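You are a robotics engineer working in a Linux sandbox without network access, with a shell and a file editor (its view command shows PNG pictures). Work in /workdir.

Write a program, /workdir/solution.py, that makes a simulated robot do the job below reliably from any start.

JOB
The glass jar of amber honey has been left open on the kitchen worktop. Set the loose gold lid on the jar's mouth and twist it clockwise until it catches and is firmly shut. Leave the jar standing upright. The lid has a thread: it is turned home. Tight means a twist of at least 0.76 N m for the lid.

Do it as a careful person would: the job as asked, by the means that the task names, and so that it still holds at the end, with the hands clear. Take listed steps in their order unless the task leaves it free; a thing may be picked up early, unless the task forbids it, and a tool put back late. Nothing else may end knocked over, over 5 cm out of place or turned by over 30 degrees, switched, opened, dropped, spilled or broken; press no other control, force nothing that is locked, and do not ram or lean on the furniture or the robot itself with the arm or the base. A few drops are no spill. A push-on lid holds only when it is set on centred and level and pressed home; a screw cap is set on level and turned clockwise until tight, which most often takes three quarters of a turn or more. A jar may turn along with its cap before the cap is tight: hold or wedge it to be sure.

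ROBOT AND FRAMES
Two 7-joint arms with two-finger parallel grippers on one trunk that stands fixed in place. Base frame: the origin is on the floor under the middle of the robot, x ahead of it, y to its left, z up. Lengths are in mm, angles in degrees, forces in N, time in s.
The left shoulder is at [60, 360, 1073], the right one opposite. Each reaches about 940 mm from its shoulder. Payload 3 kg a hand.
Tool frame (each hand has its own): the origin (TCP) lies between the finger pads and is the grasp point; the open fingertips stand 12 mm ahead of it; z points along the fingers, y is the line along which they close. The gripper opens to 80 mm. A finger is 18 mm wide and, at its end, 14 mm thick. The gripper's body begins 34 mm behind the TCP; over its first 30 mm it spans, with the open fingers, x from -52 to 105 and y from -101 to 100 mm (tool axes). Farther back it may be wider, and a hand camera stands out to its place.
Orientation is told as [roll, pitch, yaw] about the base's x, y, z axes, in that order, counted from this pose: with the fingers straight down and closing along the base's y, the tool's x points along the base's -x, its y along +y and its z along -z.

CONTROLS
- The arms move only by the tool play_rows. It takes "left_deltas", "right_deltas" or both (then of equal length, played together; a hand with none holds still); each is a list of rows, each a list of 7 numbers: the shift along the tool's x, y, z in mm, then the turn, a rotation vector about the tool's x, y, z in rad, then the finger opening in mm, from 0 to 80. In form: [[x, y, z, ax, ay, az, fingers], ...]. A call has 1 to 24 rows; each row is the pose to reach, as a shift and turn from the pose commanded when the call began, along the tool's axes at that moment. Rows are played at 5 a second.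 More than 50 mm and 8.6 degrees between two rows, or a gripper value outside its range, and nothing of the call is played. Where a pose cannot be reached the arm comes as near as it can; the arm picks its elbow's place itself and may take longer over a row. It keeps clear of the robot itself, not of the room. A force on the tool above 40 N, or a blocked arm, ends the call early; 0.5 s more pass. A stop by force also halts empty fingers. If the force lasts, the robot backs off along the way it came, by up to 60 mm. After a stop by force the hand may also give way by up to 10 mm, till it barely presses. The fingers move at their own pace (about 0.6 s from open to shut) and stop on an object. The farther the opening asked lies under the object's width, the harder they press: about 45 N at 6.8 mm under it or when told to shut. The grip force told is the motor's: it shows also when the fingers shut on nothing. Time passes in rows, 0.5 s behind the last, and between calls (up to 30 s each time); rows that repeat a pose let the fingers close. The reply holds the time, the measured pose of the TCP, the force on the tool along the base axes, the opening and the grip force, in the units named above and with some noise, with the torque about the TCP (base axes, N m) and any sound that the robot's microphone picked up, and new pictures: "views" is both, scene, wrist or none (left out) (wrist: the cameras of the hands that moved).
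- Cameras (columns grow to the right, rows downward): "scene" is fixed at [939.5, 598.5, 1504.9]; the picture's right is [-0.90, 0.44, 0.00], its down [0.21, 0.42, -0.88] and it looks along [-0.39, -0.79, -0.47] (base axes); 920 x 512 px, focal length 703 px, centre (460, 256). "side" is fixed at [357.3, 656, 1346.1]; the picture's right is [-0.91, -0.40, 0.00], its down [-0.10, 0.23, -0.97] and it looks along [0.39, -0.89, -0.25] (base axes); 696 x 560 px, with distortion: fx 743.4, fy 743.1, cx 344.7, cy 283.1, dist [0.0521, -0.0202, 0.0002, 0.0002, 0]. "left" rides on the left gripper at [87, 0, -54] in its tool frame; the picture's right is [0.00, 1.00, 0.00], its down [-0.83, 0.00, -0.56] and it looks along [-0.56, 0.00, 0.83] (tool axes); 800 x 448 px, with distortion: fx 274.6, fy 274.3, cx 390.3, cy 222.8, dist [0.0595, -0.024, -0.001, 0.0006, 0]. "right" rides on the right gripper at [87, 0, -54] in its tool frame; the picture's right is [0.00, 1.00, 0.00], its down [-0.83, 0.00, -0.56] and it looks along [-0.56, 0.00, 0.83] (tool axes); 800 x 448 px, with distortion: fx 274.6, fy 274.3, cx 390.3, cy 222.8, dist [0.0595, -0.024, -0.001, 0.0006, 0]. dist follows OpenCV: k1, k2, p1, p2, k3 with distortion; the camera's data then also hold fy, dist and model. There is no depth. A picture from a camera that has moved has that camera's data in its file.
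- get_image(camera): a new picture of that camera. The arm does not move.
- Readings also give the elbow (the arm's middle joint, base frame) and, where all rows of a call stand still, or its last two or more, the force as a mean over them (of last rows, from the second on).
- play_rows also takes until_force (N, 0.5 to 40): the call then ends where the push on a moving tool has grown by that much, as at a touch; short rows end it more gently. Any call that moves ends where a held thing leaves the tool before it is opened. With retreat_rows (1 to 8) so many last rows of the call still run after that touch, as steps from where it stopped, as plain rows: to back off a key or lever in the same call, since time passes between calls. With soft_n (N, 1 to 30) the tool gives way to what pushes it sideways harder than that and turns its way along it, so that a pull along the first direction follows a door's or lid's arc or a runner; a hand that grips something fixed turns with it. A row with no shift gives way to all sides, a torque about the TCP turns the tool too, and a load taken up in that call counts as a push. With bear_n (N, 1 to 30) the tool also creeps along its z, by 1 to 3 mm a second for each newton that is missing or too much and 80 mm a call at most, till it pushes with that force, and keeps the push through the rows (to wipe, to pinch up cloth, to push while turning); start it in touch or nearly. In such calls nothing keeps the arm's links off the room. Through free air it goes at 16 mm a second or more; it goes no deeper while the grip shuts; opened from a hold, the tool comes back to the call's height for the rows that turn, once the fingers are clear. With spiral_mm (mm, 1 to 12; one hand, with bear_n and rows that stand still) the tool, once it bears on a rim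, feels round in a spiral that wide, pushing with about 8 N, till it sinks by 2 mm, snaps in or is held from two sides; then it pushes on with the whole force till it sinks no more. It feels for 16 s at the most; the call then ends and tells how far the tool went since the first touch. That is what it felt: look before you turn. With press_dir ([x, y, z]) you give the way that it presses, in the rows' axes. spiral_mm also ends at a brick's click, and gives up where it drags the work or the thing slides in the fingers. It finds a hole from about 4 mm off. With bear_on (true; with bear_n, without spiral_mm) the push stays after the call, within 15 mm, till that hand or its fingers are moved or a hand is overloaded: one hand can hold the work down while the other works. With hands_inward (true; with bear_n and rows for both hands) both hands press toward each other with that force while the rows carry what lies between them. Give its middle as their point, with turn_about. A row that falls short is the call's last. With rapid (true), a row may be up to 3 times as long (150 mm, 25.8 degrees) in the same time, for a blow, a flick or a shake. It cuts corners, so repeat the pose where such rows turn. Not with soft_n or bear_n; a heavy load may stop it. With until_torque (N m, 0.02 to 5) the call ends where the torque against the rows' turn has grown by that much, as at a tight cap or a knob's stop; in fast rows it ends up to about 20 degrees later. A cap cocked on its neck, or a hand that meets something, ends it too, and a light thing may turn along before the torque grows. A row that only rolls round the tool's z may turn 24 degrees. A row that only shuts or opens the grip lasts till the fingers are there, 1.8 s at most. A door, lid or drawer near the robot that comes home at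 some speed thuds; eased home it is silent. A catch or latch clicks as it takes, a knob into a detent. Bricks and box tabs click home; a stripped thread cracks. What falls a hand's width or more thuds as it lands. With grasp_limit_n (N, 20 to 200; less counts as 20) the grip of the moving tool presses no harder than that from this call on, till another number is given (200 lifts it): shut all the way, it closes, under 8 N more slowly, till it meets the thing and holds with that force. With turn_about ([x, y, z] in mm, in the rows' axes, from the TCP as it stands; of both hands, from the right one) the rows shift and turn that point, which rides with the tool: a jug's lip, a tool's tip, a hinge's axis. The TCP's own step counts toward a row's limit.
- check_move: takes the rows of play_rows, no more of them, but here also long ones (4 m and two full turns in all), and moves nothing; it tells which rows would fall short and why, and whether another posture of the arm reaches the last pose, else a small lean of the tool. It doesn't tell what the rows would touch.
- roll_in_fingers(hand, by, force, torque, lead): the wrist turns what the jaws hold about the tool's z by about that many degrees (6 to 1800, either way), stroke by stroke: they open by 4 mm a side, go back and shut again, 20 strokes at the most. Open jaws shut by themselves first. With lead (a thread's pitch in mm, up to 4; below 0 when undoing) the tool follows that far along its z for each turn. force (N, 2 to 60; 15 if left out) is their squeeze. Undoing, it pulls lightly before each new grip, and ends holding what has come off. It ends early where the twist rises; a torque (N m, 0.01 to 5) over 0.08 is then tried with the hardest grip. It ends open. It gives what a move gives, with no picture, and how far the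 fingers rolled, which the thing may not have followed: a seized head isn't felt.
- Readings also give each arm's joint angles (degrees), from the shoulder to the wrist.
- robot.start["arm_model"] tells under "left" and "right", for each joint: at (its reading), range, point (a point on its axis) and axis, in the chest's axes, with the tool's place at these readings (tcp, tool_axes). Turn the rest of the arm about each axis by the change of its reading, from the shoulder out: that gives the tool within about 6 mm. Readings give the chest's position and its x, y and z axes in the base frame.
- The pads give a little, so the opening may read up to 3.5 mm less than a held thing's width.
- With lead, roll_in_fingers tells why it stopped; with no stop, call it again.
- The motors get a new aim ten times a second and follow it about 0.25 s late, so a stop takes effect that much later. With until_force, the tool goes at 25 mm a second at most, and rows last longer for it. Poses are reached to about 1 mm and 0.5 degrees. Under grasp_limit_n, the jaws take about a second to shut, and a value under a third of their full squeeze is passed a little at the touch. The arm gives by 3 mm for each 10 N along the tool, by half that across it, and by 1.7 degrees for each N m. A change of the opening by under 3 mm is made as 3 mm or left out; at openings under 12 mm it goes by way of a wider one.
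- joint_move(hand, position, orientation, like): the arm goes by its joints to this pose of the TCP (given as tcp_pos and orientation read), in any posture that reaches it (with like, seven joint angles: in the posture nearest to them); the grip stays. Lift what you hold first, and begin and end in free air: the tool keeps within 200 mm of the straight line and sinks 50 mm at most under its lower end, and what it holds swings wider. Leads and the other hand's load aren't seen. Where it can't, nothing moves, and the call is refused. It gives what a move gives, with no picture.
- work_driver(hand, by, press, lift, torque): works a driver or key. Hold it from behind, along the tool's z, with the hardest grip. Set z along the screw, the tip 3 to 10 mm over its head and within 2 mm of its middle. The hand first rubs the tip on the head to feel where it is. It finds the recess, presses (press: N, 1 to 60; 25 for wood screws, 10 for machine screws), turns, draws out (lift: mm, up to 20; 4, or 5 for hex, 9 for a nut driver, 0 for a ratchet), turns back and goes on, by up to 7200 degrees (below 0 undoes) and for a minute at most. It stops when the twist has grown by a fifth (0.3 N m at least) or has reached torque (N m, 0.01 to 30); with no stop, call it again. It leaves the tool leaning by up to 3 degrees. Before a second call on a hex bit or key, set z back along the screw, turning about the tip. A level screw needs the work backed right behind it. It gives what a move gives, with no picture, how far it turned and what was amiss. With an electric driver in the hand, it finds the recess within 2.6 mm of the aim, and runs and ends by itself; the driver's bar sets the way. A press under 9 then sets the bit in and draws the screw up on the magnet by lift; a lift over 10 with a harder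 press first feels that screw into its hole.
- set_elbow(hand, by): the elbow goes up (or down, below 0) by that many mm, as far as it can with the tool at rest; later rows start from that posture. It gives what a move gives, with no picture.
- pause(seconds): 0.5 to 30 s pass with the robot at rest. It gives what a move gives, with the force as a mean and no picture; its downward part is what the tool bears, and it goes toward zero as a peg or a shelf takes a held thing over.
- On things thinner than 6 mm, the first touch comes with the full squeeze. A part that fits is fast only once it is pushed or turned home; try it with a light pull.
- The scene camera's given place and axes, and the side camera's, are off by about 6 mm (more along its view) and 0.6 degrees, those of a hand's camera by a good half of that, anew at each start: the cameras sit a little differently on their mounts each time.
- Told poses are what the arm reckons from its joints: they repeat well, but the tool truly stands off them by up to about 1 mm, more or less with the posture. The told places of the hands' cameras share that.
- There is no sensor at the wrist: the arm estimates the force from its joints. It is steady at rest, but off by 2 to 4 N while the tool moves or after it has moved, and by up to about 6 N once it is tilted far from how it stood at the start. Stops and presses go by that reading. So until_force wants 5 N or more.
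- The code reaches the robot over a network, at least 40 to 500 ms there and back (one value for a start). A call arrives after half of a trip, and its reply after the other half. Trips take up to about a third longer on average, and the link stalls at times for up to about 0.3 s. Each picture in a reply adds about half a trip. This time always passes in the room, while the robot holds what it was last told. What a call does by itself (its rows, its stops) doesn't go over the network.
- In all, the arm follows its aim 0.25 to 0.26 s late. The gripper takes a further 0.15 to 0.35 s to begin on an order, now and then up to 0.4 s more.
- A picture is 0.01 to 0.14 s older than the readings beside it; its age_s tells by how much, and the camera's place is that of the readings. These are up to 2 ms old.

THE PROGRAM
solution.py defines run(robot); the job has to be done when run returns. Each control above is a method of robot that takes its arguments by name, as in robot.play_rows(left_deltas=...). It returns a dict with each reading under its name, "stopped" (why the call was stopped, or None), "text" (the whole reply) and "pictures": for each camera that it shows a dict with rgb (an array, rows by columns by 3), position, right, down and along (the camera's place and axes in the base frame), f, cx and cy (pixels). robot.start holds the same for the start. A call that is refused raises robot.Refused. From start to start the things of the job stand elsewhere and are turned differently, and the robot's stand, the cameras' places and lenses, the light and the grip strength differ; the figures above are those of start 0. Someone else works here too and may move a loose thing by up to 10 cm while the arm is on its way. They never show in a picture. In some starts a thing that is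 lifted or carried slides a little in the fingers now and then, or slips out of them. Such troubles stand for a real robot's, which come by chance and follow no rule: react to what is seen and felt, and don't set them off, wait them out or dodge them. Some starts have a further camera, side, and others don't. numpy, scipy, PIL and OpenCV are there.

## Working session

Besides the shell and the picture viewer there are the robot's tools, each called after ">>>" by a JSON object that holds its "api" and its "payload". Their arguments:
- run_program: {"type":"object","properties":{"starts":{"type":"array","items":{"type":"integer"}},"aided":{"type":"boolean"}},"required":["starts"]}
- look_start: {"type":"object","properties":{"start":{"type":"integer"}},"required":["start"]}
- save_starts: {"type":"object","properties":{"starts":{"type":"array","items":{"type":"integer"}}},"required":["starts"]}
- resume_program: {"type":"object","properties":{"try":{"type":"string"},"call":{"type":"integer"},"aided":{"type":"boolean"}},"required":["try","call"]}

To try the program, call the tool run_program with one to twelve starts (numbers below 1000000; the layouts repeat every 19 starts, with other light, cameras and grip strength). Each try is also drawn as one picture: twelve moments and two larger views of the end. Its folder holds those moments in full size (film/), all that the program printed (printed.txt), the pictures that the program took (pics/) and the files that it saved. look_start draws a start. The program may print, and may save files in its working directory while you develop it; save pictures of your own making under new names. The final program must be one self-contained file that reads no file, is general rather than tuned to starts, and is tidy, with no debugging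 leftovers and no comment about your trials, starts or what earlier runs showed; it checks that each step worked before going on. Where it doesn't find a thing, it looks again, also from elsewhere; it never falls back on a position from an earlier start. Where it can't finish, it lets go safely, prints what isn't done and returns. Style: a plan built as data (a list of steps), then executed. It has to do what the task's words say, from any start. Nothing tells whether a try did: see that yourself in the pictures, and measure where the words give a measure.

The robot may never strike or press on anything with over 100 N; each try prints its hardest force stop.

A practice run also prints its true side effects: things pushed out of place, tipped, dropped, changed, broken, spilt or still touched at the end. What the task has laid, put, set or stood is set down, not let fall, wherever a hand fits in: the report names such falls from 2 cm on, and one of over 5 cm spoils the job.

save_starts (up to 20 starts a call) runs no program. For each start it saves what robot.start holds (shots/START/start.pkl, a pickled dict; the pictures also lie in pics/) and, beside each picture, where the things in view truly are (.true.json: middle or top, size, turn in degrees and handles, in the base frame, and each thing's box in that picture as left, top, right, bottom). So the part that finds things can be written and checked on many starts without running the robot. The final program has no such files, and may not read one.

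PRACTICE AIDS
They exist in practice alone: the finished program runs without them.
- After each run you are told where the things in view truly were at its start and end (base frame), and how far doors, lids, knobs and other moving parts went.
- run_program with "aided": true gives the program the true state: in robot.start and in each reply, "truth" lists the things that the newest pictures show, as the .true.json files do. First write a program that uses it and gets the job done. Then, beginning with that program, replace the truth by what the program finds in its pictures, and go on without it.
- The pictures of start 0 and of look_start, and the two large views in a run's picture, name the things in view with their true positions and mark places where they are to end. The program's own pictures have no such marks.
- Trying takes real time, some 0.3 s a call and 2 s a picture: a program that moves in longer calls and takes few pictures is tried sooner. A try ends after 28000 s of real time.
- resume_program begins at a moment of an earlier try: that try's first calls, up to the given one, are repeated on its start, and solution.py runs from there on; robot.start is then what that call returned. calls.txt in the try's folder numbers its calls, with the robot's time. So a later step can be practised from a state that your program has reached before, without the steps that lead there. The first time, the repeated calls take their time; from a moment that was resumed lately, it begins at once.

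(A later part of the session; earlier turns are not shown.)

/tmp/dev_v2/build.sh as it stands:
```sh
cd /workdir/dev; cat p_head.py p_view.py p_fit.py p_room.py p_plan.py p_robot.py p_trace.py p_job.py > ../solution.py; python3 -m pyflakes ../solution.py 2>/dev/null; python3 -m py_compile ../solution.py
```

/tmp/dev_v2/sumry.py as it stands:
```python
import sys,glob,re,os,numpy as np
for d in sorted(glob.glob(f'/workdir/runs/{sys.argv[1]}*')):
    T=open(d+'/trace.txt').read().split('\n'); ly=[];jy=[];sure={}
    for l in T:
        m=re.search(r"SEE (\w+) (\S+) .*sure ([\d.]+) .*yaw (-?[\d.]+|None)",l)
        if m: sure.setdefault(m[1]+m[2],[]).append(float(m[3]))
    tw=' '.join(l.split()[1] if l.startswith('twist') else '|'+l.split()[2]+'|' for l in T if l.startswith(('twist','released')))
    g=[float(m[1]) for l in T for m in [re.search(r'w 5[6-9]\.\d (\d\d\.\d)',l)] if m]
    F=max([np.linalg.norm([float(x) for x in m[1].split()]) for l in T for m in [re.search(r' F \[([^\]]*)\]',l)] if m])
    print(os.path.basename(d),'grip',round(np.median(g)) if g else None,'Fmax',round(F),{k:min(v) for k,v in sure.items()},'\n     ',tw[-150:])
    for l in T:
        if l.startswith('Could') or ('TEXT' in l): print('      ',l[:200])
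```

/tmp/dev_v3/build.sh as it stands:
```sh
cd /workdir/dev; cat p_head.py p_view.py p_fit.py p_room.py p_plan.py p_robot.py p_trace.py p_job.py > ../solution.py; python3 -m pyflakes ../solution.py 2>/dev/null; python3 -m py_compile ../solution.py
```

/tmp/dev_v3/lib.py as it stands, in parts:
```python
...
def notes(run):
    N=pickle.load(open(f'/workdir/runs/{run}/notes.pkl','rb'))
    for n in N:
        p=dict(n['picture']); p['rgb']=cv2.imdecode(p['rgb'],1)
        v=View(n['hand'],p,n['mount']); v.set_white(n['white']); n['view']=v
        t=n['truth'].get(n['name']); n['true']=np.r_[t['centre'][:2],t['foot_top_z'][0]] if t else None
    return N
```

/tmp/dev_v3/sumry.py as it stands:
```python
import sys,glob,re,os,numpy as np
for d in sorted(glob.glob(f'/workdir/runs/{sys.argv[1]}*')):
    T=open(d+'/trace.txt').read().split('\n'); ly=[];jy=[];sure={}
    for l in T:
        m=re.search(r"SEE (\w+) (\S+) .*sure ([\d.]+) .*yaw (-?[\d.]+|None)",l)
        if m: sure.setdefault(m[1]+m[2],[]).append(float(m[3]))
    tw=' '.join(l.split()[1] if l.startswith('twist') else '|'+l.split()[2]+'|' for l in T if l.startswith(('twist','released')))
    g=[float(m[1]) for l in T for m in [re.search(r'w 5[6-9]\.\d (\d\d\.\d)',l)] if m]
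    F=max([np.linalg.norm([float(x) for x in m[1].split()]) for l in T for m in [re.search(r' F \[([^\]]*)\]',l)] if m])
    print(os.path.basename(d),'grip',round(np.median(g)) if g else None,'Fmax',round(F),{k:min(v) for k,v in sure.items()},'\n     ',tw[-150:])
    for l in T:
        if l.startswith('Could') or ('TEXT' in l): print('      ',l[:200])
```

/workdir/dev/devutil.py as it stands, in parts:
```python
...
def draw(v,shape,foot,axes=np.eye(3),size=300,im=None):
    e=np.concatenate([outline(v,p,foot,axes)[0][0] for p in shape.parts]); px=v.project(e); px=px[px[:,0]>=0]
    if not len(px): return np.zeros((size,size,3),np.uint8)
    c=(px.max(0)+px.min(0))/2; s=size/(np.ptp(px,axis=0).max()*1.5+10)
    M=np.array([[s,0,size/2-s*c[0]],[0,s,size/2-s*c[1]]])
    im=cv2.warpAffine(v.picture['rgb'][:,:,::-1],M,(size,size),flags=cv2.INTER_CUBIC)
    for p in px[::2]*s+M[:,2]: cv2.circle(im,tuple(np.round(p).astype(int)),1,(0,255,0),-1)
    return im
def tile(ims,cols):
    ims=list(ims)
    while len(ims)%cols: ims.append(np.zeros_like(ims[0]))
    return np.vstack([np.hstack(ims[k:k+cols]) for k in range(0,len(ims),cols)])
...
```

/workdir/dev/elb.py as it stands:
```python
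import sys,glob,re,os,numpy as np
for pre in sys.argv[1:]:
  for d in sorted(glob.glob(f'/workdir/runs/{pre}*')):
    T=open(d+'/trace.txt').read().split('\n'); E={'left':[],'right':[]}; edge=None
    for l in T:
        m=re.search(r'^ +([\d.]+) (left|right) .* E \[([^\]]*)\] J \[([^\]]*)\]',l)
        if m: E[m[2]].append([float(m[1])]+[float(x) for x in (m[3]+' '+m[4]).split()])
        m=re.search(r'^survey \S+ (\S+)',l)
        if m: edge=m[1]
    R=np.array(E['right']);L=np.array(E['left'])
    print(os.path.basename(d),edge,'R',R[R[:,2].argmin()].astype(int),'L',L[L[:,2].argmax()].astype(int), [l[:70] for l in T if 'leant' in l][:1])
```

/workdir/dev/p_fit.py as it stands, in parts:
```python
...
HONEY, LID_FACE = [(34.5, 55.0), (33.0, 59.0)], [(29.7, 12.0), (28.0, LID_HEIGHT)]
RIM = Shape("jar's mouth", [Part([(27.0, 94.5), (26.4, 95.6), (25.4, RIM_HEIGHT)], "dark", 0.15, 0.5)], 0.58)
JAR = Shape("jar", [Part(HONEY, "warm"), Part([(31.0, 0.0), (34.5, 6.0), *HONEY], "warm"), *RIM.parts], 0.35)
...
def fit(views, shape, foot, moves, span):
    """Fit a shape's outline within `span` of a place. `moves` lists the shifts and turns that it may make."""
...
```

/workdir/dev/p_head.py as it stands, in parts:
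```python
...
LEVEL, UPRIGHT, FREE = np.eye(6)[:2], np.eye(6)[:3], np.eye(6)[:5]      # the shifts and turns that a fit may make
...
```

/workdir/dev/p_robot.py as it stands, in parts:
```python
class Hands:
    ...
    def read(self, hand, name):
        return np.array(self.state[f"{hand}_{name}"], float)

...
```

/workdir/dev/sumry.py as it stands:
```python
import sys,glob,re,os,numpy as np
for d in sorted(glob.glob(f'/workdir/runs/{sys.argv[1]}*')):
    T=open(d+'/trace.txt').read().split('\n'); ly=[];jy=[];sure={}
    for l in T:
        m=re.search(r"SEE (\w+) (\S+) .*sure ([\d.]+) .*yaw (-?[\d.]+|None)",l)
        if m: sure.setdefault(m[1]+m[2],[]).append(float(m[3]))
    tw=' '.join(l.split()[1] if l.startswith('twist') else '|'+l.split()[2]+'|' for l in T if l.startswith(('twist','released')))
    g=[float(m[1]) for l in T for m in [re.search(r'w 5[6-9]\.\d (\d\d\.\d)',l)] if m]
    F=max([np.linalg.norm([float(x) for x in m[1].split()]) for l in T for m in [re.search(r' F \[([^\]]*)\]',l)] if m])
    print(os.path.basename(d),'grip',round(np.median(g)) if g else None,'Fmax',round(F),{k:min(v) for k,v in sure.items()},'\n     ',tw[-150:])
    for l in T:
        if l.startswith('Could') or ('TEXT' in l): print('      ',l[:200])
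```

```bash
cd /workdir/dev; python3 sumry.py 035_; python3 elb.py 035_; sed -n 14,75p ../runs/035_start17/trace.txt | cut -c1-260
```

```text
035_start12 grip 45 Fmax 9 {'findjar': 0.59, 'findlid': 0.9, 'seelid': 0.88, 'seejar': 0.57, "seejar's": 0.89, 'donelid': 0.83} 
      0.52 0.56 0.74 0.9 0.9 0.86 0.89 0.84 0.66 0.82 0.93 0.78 0.48 0.51 0.7 1.07 1.08 1.25 |1.26|
          TEXT ["left hand out of reach, approached as far as the arm can: row 1 (row 1: the arm can't take that pose from this posture; short by 0.0 mm and 4.0 degrees)"]
035_start17 grip 44 Fmax 10 {'findjar': 0.67, 'findlid': 0.92, 'seelid': 0.79, 'seejar': 0.64, "seejar's": 0.55, 'donelid': 0.82} 
      0.48 0.58 0.72 0.64 0.6 0.41 0.56 0.57 0.84 0.96 1.09 1.21 |1.21|
       Could not hold the jar: the jar's mouth is not where it should be
035_start12 625.0 R [  96   93 -355 1398   10   -9    0  118    7   51  -19] L [  62  124  427 1386   83  -18  -61  128  -62   17 -126] []
035_start17 625.0 R [ 111   28 -365 1398   20  -20    4  116   -3   75   24] L [  64   95  361 1398   19   -9   -9  118    5   51  -17] []
== find the jar and the lid
  SEE find jar [ 801.1 -155.5  911. ] sure 0.67 err [ 0.1 -0.5  1. ] tilt 0 yaw -11.0 jaryaw -11.0 axis [0. 0.] rel 
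  SEE find lid [860.2  38.1 911. ] sure 0.93 err [-0.8 -1.9  1. ] tilt 0 yaw 90.0 jaryaw -11.0 axis [0. 0.] rel 
== see that the lid lies right side up
== choose where to work
layout Layout(lid_carry=Carry(hand='left', grip=array([ 860.2,   38.1,  928.6, -165. ,  -50. ,    0. ]), route=[array([ 0.,  0., 18.]), array([-77.6,  41. ,  18. ]), array([-155.2,   81.9,   18. ])]), jar_carry=Carry(hand='right', grip=array([ 801.1, -155.5, 1
== bring the lid within reach of the left hand
    38.5 left  [ 623.9  115.7 1180.4 -149.5  -42.    -0.1] err [-177.2   93.5  200.4   15.5    8.    -0.1] F [ 2.2  0.4 -0.7] Tz -0.09 0.06 w 79.9 0.1 E [ 124  320 1391] J [ 21  -1  10 112 -45  56 -96] 
    41.9 left  [ 801.6   22.6  981.  -164.9  -50.3    0.1] err [ 0.5  0.4  1.   0.1 -0.3  0.1] F [3.6 0.  0.7] Tz 0.03 0.03 w 79.9 0.0 E [ 301  236 1255] J [ 27  42   0  81 -66  35 -88] 
  SEE see lid [860.2  38.9 911. ] sure 0.97 err [-0.8 -1.1  1. ] tilt 0 yaw 90.0 jaryaw -11.0 axis [0. 0.] rel [ 59.1 194.4   0. ]
    46.9 left  [ 859.9   38.   927.7 -165.4  -49.8   -0.2] err [-0.3 -0.9 -0.9 -0.4  0.2 -0.2] F [ 2.4 -1.   0.3] Tz -0.08 0.06 w 79.9 0.0 E [ 342  235 1182] J [ 24  56   1  65 -63  33 -94] 
    48.6 left  [ 860.    38.3  927.9 -165.4  -49.8   -0.2] err [0.1 0.3 0.2 0.  0.  0. ] F [ 2.5 -1.   0.8] Tz -0.08 0.05 w 57.8 44.2 E [ 342  236 1182] J [ 24  56   1  65 -63  33 -94] 
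    52.9 left  [ 704.4  119.6  946.4 -165.   -50.2    0.1] err [-0.6 -0.4 -0.2  0.  -0.2  0.1] F [ 4.5 -2.1  1.3] Tz 0.08 0.02 w 57.8 43.8 E [ 245  270 1326] J [ 29  25  -8 112 -87  25 -65] 
    54.5 left  [ 705.7  120.4  928.7 -164.9  -49.8   -0.1] err [ 0.7  0.4  0.1  0.1  0.2 -0.1] F [ 3.8 -0.7  2.1] Tz 0.11 0.04 w 57.8 43.5 E [ 253  265 1319] J [ 29  27  -9 111 -89  24 -63] 
    55.7 left  [ 705.6  120.5  928.7 -164.9  -49.8   -0.1] err [-0.1  0.1  0.   0.   0.   0. ] F [ 3.7 -0.7  2.2] Tz 0.12 0.04 w 79.7 0.1 E [ 253  265 1319] J [ 29  27  -9 111 -89  24 -63] 
    58.0 left  [ 624.3  105.3 1181.1 -164.9  -49.8   -0.1] err [-0.7  0.8  0.1  0.   0.   0. ] F [ 2.7 -1.6  1.1] Tz 0.04 -0.11 w 79.7 0.1 E [ 108  334 1395] J [ 32  -5  -2 120 -57  40 -98] 
    63.4 left  [ 624.9  233.1 1180.8  -40.4   12.2   -0.1] err [ -0.1 -16.9  -0.2 -15.4  -7.8  -0.1] F [ 0.9 -0.4  0.5] Tz -0.05 0.01 w 79.7 0.1 E [ 122  351 1394] J [ 21  -4  -9 110   6  64 -31] 
    64.8 left  [ 625.   250.2 1180.7  -25.    20.3   -0.1] err [ 0.   0.2 -0.3 -0.   0.3 -0.1] F [ 0.4 -0.6  0.2] Tz -0.07 -0.03 w 79.7 0.1 E [  95  361 1398] J [ 19  -9  -9 118   5  51 -17] 
    65.9 left  [ 625.   250.1 1180.8  -25.1   20.3    0. ] err [0. 0. 0. 0. 0. 0.] F [0.9 0.9 1.3] Tz -0.12 0.03 w 79.7 0.1 E [  94  356 1398] J [ 12  -9  -3 118   6  51 -18] 
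== bring the jar within reach of both hands
    68.9 right [ 787.8 -155.6 1085.9   -0.     9.9   -0.1] err [ 0.6 -0.1 -0.2 -0.  -0.1 -0.1] F [0.6 0.9 2.6] Tz -0.12 -0.05 w 79.9 0.0 E [ 298 -309 1290] J [  8  34  12  71 -10  67  21] 
  SEE see jar [ 802.2 -153.9  911. ] sure 0.77 err [1.2 1.1 1. ] tilt 0 yaw -11.0 jaryaw -11.0 axis [0. 0.] rel [1.1 1.6 0. ]
    73.6 right [ 802.1 -154.1 1008.    -0.     9.9   -0.1] err [-0.1 -0.2  0.6 -0.  -0.1 -0.1] F [ 0.5 -0.2  1.9] Tz -0.11 -0.19 w 79.9 0.0 E [ 318 -306 1266] J [  8  39  11  73 -11  59  22] 
    75.3 right [ 802.1 -154.3 1007.8    0.     9.9    0. ] err [ 0.  -0.2 -0.2  0.  -0.   0.1] F [ 0.8 -0.6  1.8] Tz -0.11 -0.18 w 52.4 44.3 E [ 318 -306 1266] J [  8  39  11  73 -11  59  22] 
    78.9 right [ 694.9  -69.7 1025.2   -0.2    9.9    0. ] err [-0.1  0.3 -0.2 -0.2 -0.1  0. ] F [ 0.1  0.6 -3.2] Tz -0.12 -0.11 w 51.8 44.0 E [ 253 -292 1328] J [ 14  24  13  95 -12  53  32] 
    80.4 right [ 695.   -69.8 1008.3   -0.1   10.    -0.1] err [ 0.   0.2  0.9 -0.1  0.  -0.1] F [-1.7 -0.9  2.1] Tz -0.2 0.02 w 51.8 44.0 E [ 257 -291 1324] J [ 14  25  13  96 -13  51  33] 
    81.6 right [ 694.9  -69.7 1007.4    0.2   10.1   -0.1] err [-0.1  0.1 -0.9  0.3  0.1  0. ] F [-0.4 -0.4  2.6] Tz -0.19 0.03 w 79.9 0.0 E [ 257 -291 1324] J [ 14  25  13  96 -13  51  33] 
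    83.6 right [ 624.2 -100.6 1180.6    0.2   10.3    0.1] err [-0.8 -0.6 -0.4  0.   0.2  0.2] F [1.1 0.4 1.4] Tz -0.12 -0.07 w 79.9 0.0 E [ 159 -318 1381] J [12  5 14 99 -6 67 28] 
    84.8 right [ 624.5 -100.5 1180.4    0.2   10.3    0.1] err [0. 0. 0. 0. 0. 0.] F [0.1 0.9 1.5] Tz -0.14 -0.07 w 79.9 0.1 E [ 157 -313 1381] J [25  5  1 99 -5 67 27] 
    86.5 right [ 624.  -249.8 1181.6   24.9   20.2   -0.2] err [-1.   0.2  0.6 -0.1  0.2 -0.2] F [ 0.6 -0.6  0.1] Tz -0.01 -0.06 w 79.9 0.0 E [  94 -361 1398] J [ 18  -9  -8 118   5  51 -17] 
== hold the jar
    91.9 right [ 625.7 -161.8 1180.6  -76.3  -74.2   -0.5] err [-76.6  -7.9  69.6   8.7   7.8  -0.5] F [-0.5  0.4  1.6] Tz -0.16 0.11 w 79.9 0.1 E [ 212 -355 1362] J [  5  13  -6 102  71  97  62] 
    93.7 right [ 702.3 -153.2 1110.8  -85.1  -82.1    0.1] err [-0.   0.7 -0.2 -0.1 -0.1  0.1] F [-0.7 -0.6  2. ] Tz -0.06 -0.09 w 79.9 0.0 E [ 275 -351 1318] J [ 4 27 -5 95 82 91 58] 
  SEE see jar [694.8 -72.7 911. ] sure 0.67 err [ 0.8 -2.7  1. ] tilt 0 yaw -12.0 jaryaw -12.0 axis [0. 0.] rel [-0.2 -2.7  0. ]
    95.5 right [ 702.9 -154.9  972.8  -85.2  -82.1    0.1] err [ 0.6 -1.  -0.  -0.2 -0.1  0.1] F [-1.7  0.5  2. ] Tz -0.07 -0.1 w 79.9 0.0 E [ 322 -346 1268] J [ 5 39 -6 95 84 90 46] 
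  SEE see jar [695.5 -74.  911. ] sure 0.64 err [ 1.5 -4.   1. ] tilt 0 yaw -12.0 jaryaw -12.0 axis [0. 0.] rel [ 0.5 -4.   0. ]
    99.5 right [697.  -93.1 964.2 -85.2 -82.    0.1] err [-0.2  0.6  0.4 -0.2 -0.   0.1] F [ 0.5 -1.3  0.5] Tz -0.07 0.01 w 79.9 0.1 E [ 321 -325 1266] J [ 8 39 -2 96 87 84 45] 
  SEE see jar's [695.8 -70.5 908.3] sure 0.55 err [ 1.8 -0.5 -1.7] tilt 0 yaw -12.0 jaryaw -12.0 axis [0. 0.] rel [ 0.3  3.5 -2.6]
Could not hold the jar: the jar's mouth is not where it should be
== take the hands clear
   100.4 right [696.9 -93.3 964.1 -85.2 -82.    0.1] err [-0.1 -0.2 -0.1 -0.   0.  -0. ] F [ 0.5 -1.4  0.4] Tz -0.06 0.02 w 79.9 0.1 E [ 321 -325 1266] J [ 8 39 -2 96 87 84 45] 
   103.0 right [ 625.6 -153.2 1181.6  -85.   -81.9   -0. ] err [ 0.6  0.7  0.6  0.2  0.1 -0.1] F [-0.7  0.3  2.1] Tz -0.13 0.0 w 79.9 0.0 E [ 192 -356 1372] J [  6   9  -6 110  81  91  60] 
   108.3 right [ 624.8 -247.  1180.6   20.7   15.8   -0.2] err [-0.2  3.  -0.4 -4.3 -4.2 -0.2] F [-0.1 -0.1  1.7] Tz 0.0 -0.1 w 79.9 0.1 E [ 105 -355 1397] J [ 16  -7  -5 115   2  56 -11] 
   109.3 right [ 625.4 -249.7 1181.1   24.9   20.1    0.3] err [ 0.4  0.3  0.1 -0.1  0.1  0.3] F [ 1.5 -1.   0.5] Tz -0.09 -0.05 w 79.9 0.1 E [  95 -359 1398] J [ 16  -8  -6 118   6  51 -18] 
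== survey the worktop
   111.3 left  [ 500.1  170.  1250.8   -0.2   10.1    0.1] err [ 0.1  0.   0.8 -0.2  0.1  0.1] F [ 0.8 -0.3  0.2] Tz -0.16 0.08 w 79.7 0.1 E [  24  354 1398] J [ 13 -20  10 116   0  75  22] 
   111.3 right [ 499.4 -170.1 1250.2   -0.    10.    -0.2] err [-0.6 -0.1  0.2 -0.   0.  -0.2] F [ 0.9 -1.3  2.4] Tz -0.16 0.08 w 79.9 0.2 E [  28 -365 1398] J [ 20 -20   4 116  -3  75  24] 
   117.0 left  [ 729.6  236.2 1216.4  -85.     0.1   -0.1] err [-0.4  1.2 -1.8 -0.   0.1 -0.1] F [-1.1  0.8  0.2] Tz -0.07 0.1 w 79.7 0.0 E [ 272  324 1319] J [  9  26   2  60  -1  93 -74] 
   117.0 right [ 730.6 -234.8 1217.6   85.     0.2    0. ] err [ 0.6  0.2 -0.6  0.   0.2  0. ] F [-0.4 -1.7  0. ] Tz -0.07 0.1 w 79.9 0.1 E [ 272 -317 1318] J [ 13  27  -4  60   2  94 -75] 
   122.0 left  [ 776.   150.3 1213.7 -194.9  -35.1    0.2] err [ 1.   0.3  0.5  0.1 -0.1  0.2] F [0.8 0.4 0.4] Tz -0.15 0.08 w 79.7 0.1 E [ 222  332 1355] J [   1   16   18   90   -9   40 -173] 
   122.0 right [ 775.2 -149.4 1214.   195.2  -35.1   -0.1] err [ 0.2  0.6  0.8  0.2 -0.1 -0.1] F [1.6 0.  1.7] Tz -0.15 0.08 w 79.9 0.1 E [ 220 -326 1356] J [   6   16   12   90   -6   40 -175] 
   127.8 left  [ 688.5  240.4 1205.7  -62.9    7.3    0.1] err [ 70.5  -9.6  22.5 -37.9 -12.7   0.1] F [ 0.2 -0.3  0.5] Tz -0.09 -0.08 w 79.7 0.1 E [ 203  339 1366] J [  7  12   2  85   6  79 -54] 
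   127.8 right [ 689.  -241.  1204.8   62.9    7.1    0.2] err [ 71.    9.   21.6  37.9 -12.9   0.2] F [ 1.3 -1.1  0.9] Tz -0.09 -0.08 w 79.9 0.0 E [ 205 -335 1365] J [ 11  12  -3  84   6  80 -55] 
   130.0 left  [ 617.9  249.2 1183.4  -25.3   20.     0. ] err [-0.1 -0.8  0.2 -0.3  0.   0. ] F [1.1 1.5 0.7] Tz -0.14 0.06 w 79.7 0.0 E [  87  352 1398] J [  7 -10   3 119   7  52 -19] 
   130.0 right [ 618.1 -249.9 1183.4   25.1   20.2   -0.2] err [ 0.1  0.1  0.2  0.1  0.2 -0.2] F [ 0.6 -0.8  0.7] Tz -0.14 0.06 w 79.9 0.1 E [  87 -357 1398] J [ 12 -10  -2 119   6  51 -18] 
survey 910.9771530258489 625.0 {'left': array([-1. , -2.2,  7.3,  0. ,  0.2,  0. ]), 'right': array([-0.2,  0.9, -5.7, -0.2,  0.2,  0.1])}
== find the jar and the lid
  SEE find jar [694.6 -70.5 911. ] sure 0.7 err [ 0.6 -0.5  1. ] tilt 0 yaw -12.0 jaryaw -12.0 axis [0. 0.] rel 
  SEE find lid [708.1 120.9 911. ] sure 0.92 err [ 1.1 -1.1  1. ] tilt 0 yaw 91.0 jaryaw -12.0 axis [0. 0.] rel 
== see that the lid lies right side up
turnover right [708.1 120.9 928.9  45.   30.    0. ] [705. 120. 926.   0.   0.   0.]
   144.6 right [680.   92.4 998.2  44.9  30.   -0.2] err [ 0.2 -0.2  0.  -0.1  0.  -0.2] F [ 0.5 -0.8  0.8] Tz -0.09 0.02 w 79.9 0.0 E [ 254 -231 1302] J [ 32  31   4  96   6  23 -15] 
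```

View /workdir/runs/035_start17/film.png

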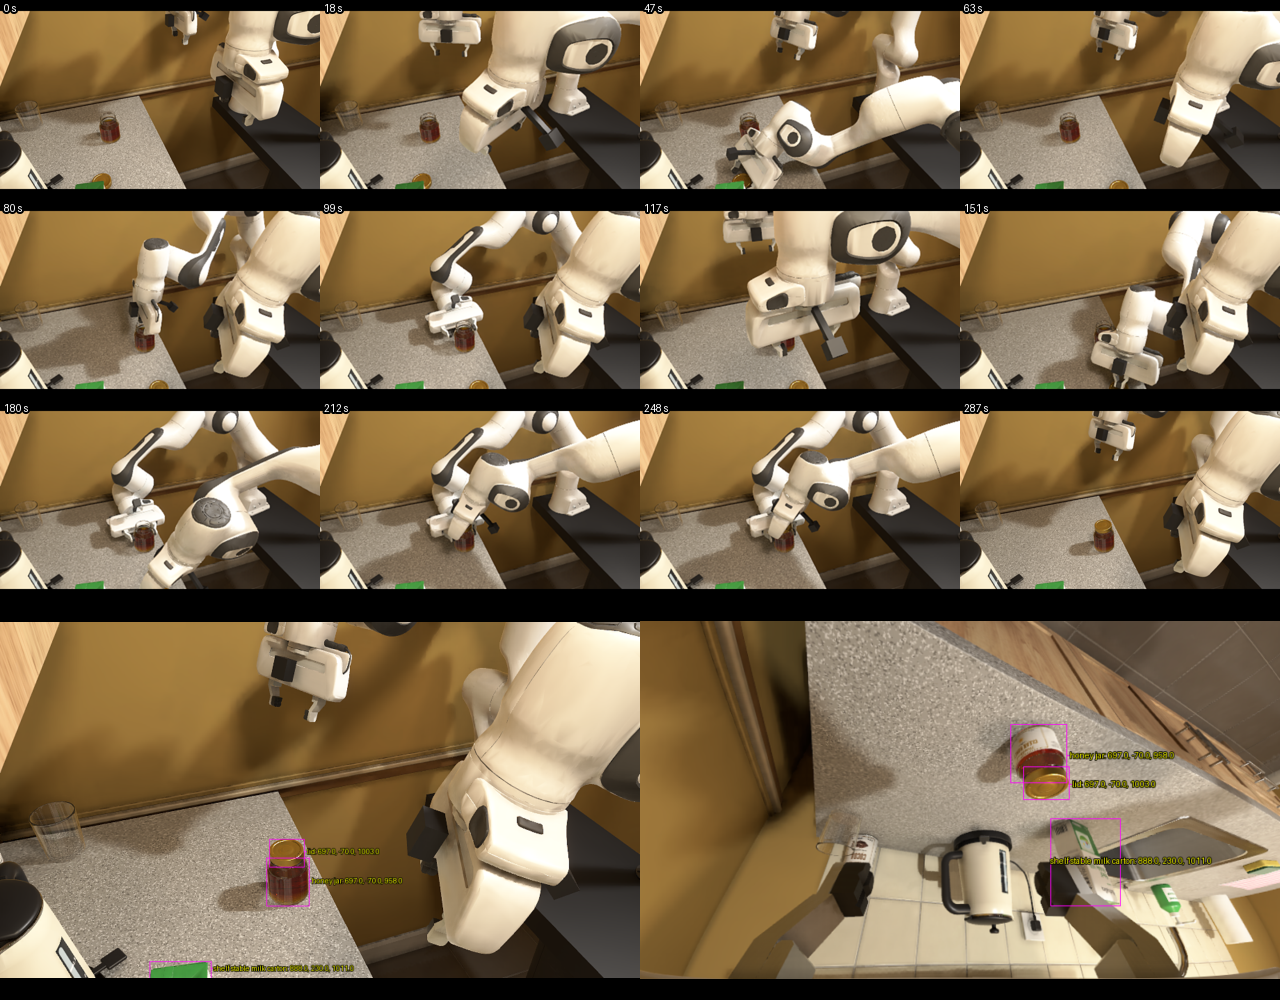

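```bash
cd /workdir/dev; cat lib.py; grep -h "SEE see jar's" ../runs/0{20,24,25,26,27,30,31,32,33,34,35}_*/trace.txt | sed 's/.*sure //' | awk '{print $1}' | sort -n | uniq -c | tr '\n' ' '; grep -H "SEE see jar's" ../runs/0{20,24,25,26,27,30,31,32,33,34,35}_*/trace.txt | grep "sure 0\.[0-6]" | cut -c9-140; cat > t45.py <<'E'
exec(open('lib.py').read())
ims=[]
for run in ('035_start17','035_start12','034_start16'):
  for n in notes(run):
    if n['shape']=="jar's mouth":
        ims.append(draw(n['view'],RIM,n['foot'],size=400)); print(run,n['sure'])
cv2.imwrite('a.png',tile(ims,4))
E
python3 t45.py
```

```text
for _f in ['p_head.py','p_view.py','p_fit.py','p_room.py','p_plan.py','devutil.py']: exec(open('/workdir/dev/'+_f).read())
def note(*a): pass
def notes(run):
    N=pickle.load(open(f'/workdir/runs/{run}/notes.pkl','rb'))
    for n in N:
        p=dict(n['picture']); p['rgb']=cv2.imdecode(p['rgb'],1)
        v=View(n['hand'],p,n['mount']); v.set_white(n['white']); n['view']=v
        t=n['truth'].get(n['name']); n['true']=np.r_[t['centre'][:2],t['foot_top_z'][0]] if t else None
    return N
      1 0.55       1 0.59       1 0.62       2 0.67       1 0.68       1 0.69       2 0.7       1 0.71       1 0.72       2 0.74       1 0.76       4 0.77       4 0.78       4 0.79       6 0.8       5 0.81       6 0.82       3 0.83       6 0.84       5 0.85      12 0.86       6 0.87      10 0.88      12 0.89      16 0.9      11 0.91       5 0.92       6 0.93       9 0.94       1 0.95       6 0.96       5 0.97       1 0.99 020_start110/trace.txt:  SEE see jar's [704.9 -71.6 908.6] sure 0.69 err [ 0.9  0.4 -1.4] tilt 0 yaw -109.0 axis [0. 0.] rel [ 1.2  
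032_start12/trace.txt:  SEE see jar's [702.1 -69.1 908.2] sure 0.68 err [ 2.1  0.9 -1.8] tilt 0 yaw 27.0 jaryaw 27.0 axis [0. 0.] re
032_start12/trace.txt:  SEE see jar's [701.2 -70.1 909.3] sure 0.67 err [ 1.2 -0.1 -0.7] tilt 0 yaw 27.0 jaryaw 27.0 axis [0. 0.] re
033_start0/trace.txt:  SEE see jar's [695.2 -69.2 908.9] sure 0.62 err [ 0.2  0.8 -1.1] tilt 0 yaw 10.0 jaryaw 10.0 axis [0. 0.] rel
034_start16/trace.txt:  SEE see jar's [704.9 -70.5 908.5] sure 0.67 err [ 0.9  0.5 -1.5] tilt 0 yaw 118.0 jaryaw 118.0 axis [0. 0.] 
035_start17/trace.txt:  SEE see jar's [695.8 -70.5 908.3] sure 0.55 err [ 1.8 -0.5 -1.7] tilt 0 yaw -12.0 jaryaw -12.0 axis [0. 0.] 
035_start17/trace.txt:  SEE see jar's [695.9 -70.7 908.7] sure 0.59 err [ 1.9 -0.7 -1.3] tilt 0 yaw -12.0 jaryaw -12.0 axis [0. 0.] 
035_start17 0.5492957746478874
035_start17 0.5857142857142857
035_start17 0.6962025316455697
035_start12 0.9014084507042254
035_start12 0.8888888888888888
034_start16 0.7746478873239436
034_start16 0.6666666666666666
```

View /workdir/dev/a.png

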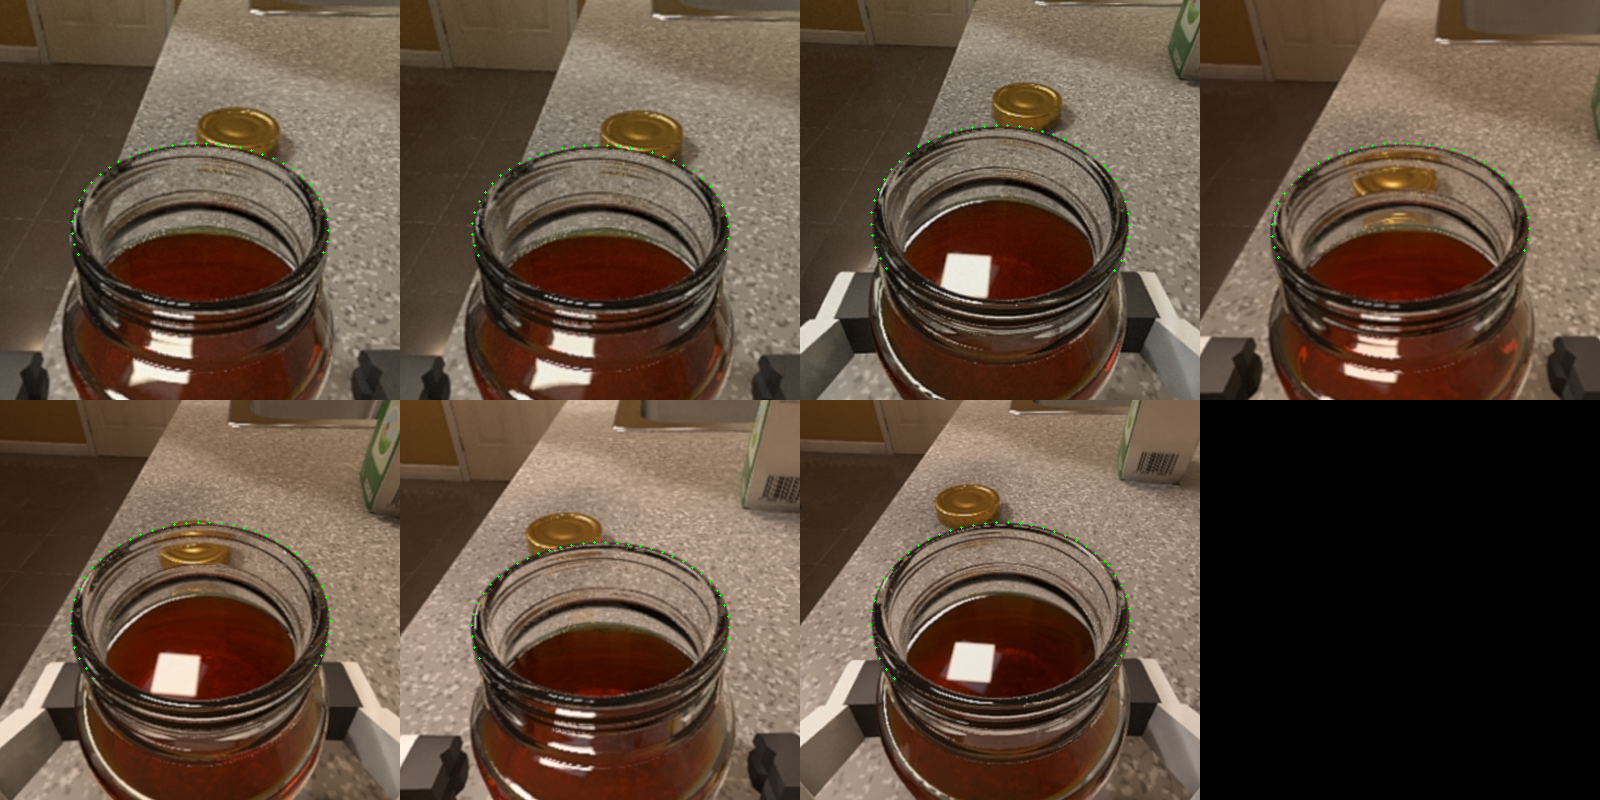

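```bash
cd /workdir/dev; cat > t46.py <<'E'
exec(open('lib.py').read())
rng=np.random.default_rng(0); good=[];bad=[]
for d in sorted(glob.glob('/workdir/runs/03[2-5]*')+glob.glob('/workdir/runs/020*')):
    if not os.path.exists(d+'/notes.pkl'): continue
    for n in notes(os.path.basename(d)):
        if n['shape']!="jar's mouth": continue
        for r in (2,4,6,8,12,16,22,30):
            a=rng.uniform(0,6.283); f0=n['foot']+[r*np.cos(a),r*np.sin(a),rng.normal(0,1)]
            s=fit([n['view']],RIM,f0,UPRIGHT,9); e=np.linalg.norm(s.foot-n['foot'])
            if np.linalg.norm(s.foot-f0)<9: (good if e<2.5 else bad).append((r,e,s.share))
good=np.array(good);bad=np.array(bad)
print(len(good),np.percentile(good[:,2],[0,1,5,50]))
print(len(bad),np.percentile(bad[:,2],[50,80,90,95,99,100]))
for r in (2,4,6,8,12,16,22,30): b=bad[bad[:,0]==r]; print(r,len(b),(good[:,0]==r).sum(),[(b[:,2]>t).sum() for t in (0.45,0.5,0.58)], b[b[:,2]>0.5][:,1].round(1))
E
python3 t46.py
```

```text
372 [0.54 0.6  0.69 0.87]
114 [0.28 0.41 0.5  0.56 0.72 0.73]
2 2 93 [np.int64(1), np.int64(1), np.int64(1)] [3.3]
4 2 93 [np.int64(1), np.int64(1), np.int64(1)] [3.3]
6 0 95 [np.int64(0), np.int64(0), np.int64(0)] []
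8 2 91 [np.int64(1), np.int64(1), np.int64(1)] [2.7]
12 5 0 [np.int64(1), np.int64(1), np.int64(0)] [20.6]
16 26 0 [np.int64(4), np.int64(1), np.int64(0)] [23.4]
22 31 0 [np.int64(7), np.int64(4), np.int64(0)] [23.1 23.1 23.5 23.2]
30 46 0 [np.int64(5), np.int64(3), np.int64(1)] [22.2 24.1 24.9]
```

```bash
cd /workdir/dev; sed -i 's/"dark", 0.15, 0.5)\], 0.58)/"dark", 0.15, 0.5)], 0.5)/' p_fit.py; grep -n "^RIM" p_fit.py; sh build.sh; grep -n "TEXT" -B2 -A2 ../runs/035_start12/trace.txt | cut -c1-250
```

```text
10:RIM = Shape("jar's mouth", [Part([(27.0, 94.5), (26.4, 95.6), (25.4, RIM_HEIGHT)], "dark", 0.15, 0.5)], 0.5)
135-   219.8 left  [ 726.7   -9.1 1006.7  -84.8   21.9    0.3] err [ 0.3 -0.2  0.1  0.2 -0.2  0. ] F [2.6 4.6 0.4] Tz 1.38 -0.85 w 57.6 42.1 E [ 301  278 1277] J [ 14  37  16  80  11  53 -65] 
136-twist 1.25
137:   TEXT ["left hand out of reach, approached as far as the arm can: row 1 (row 1: the arm can't take that pose from this posture; short by 0.0 mm and 4.0 degrees)"]
138-   221.9 left  [ 726.4   -8.6 1006.7  -83.5   21.9    0.1] err [-0.3  0.5  0.   1.3 -0.  -0.2] F [1.8 1.  0.2] Tz 0.0 0.34 w 71.6 0.0 E [ 300  278 1278] J [ 14  37  16  80  12  52 -64] 
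139-released 1.25 1.26
```

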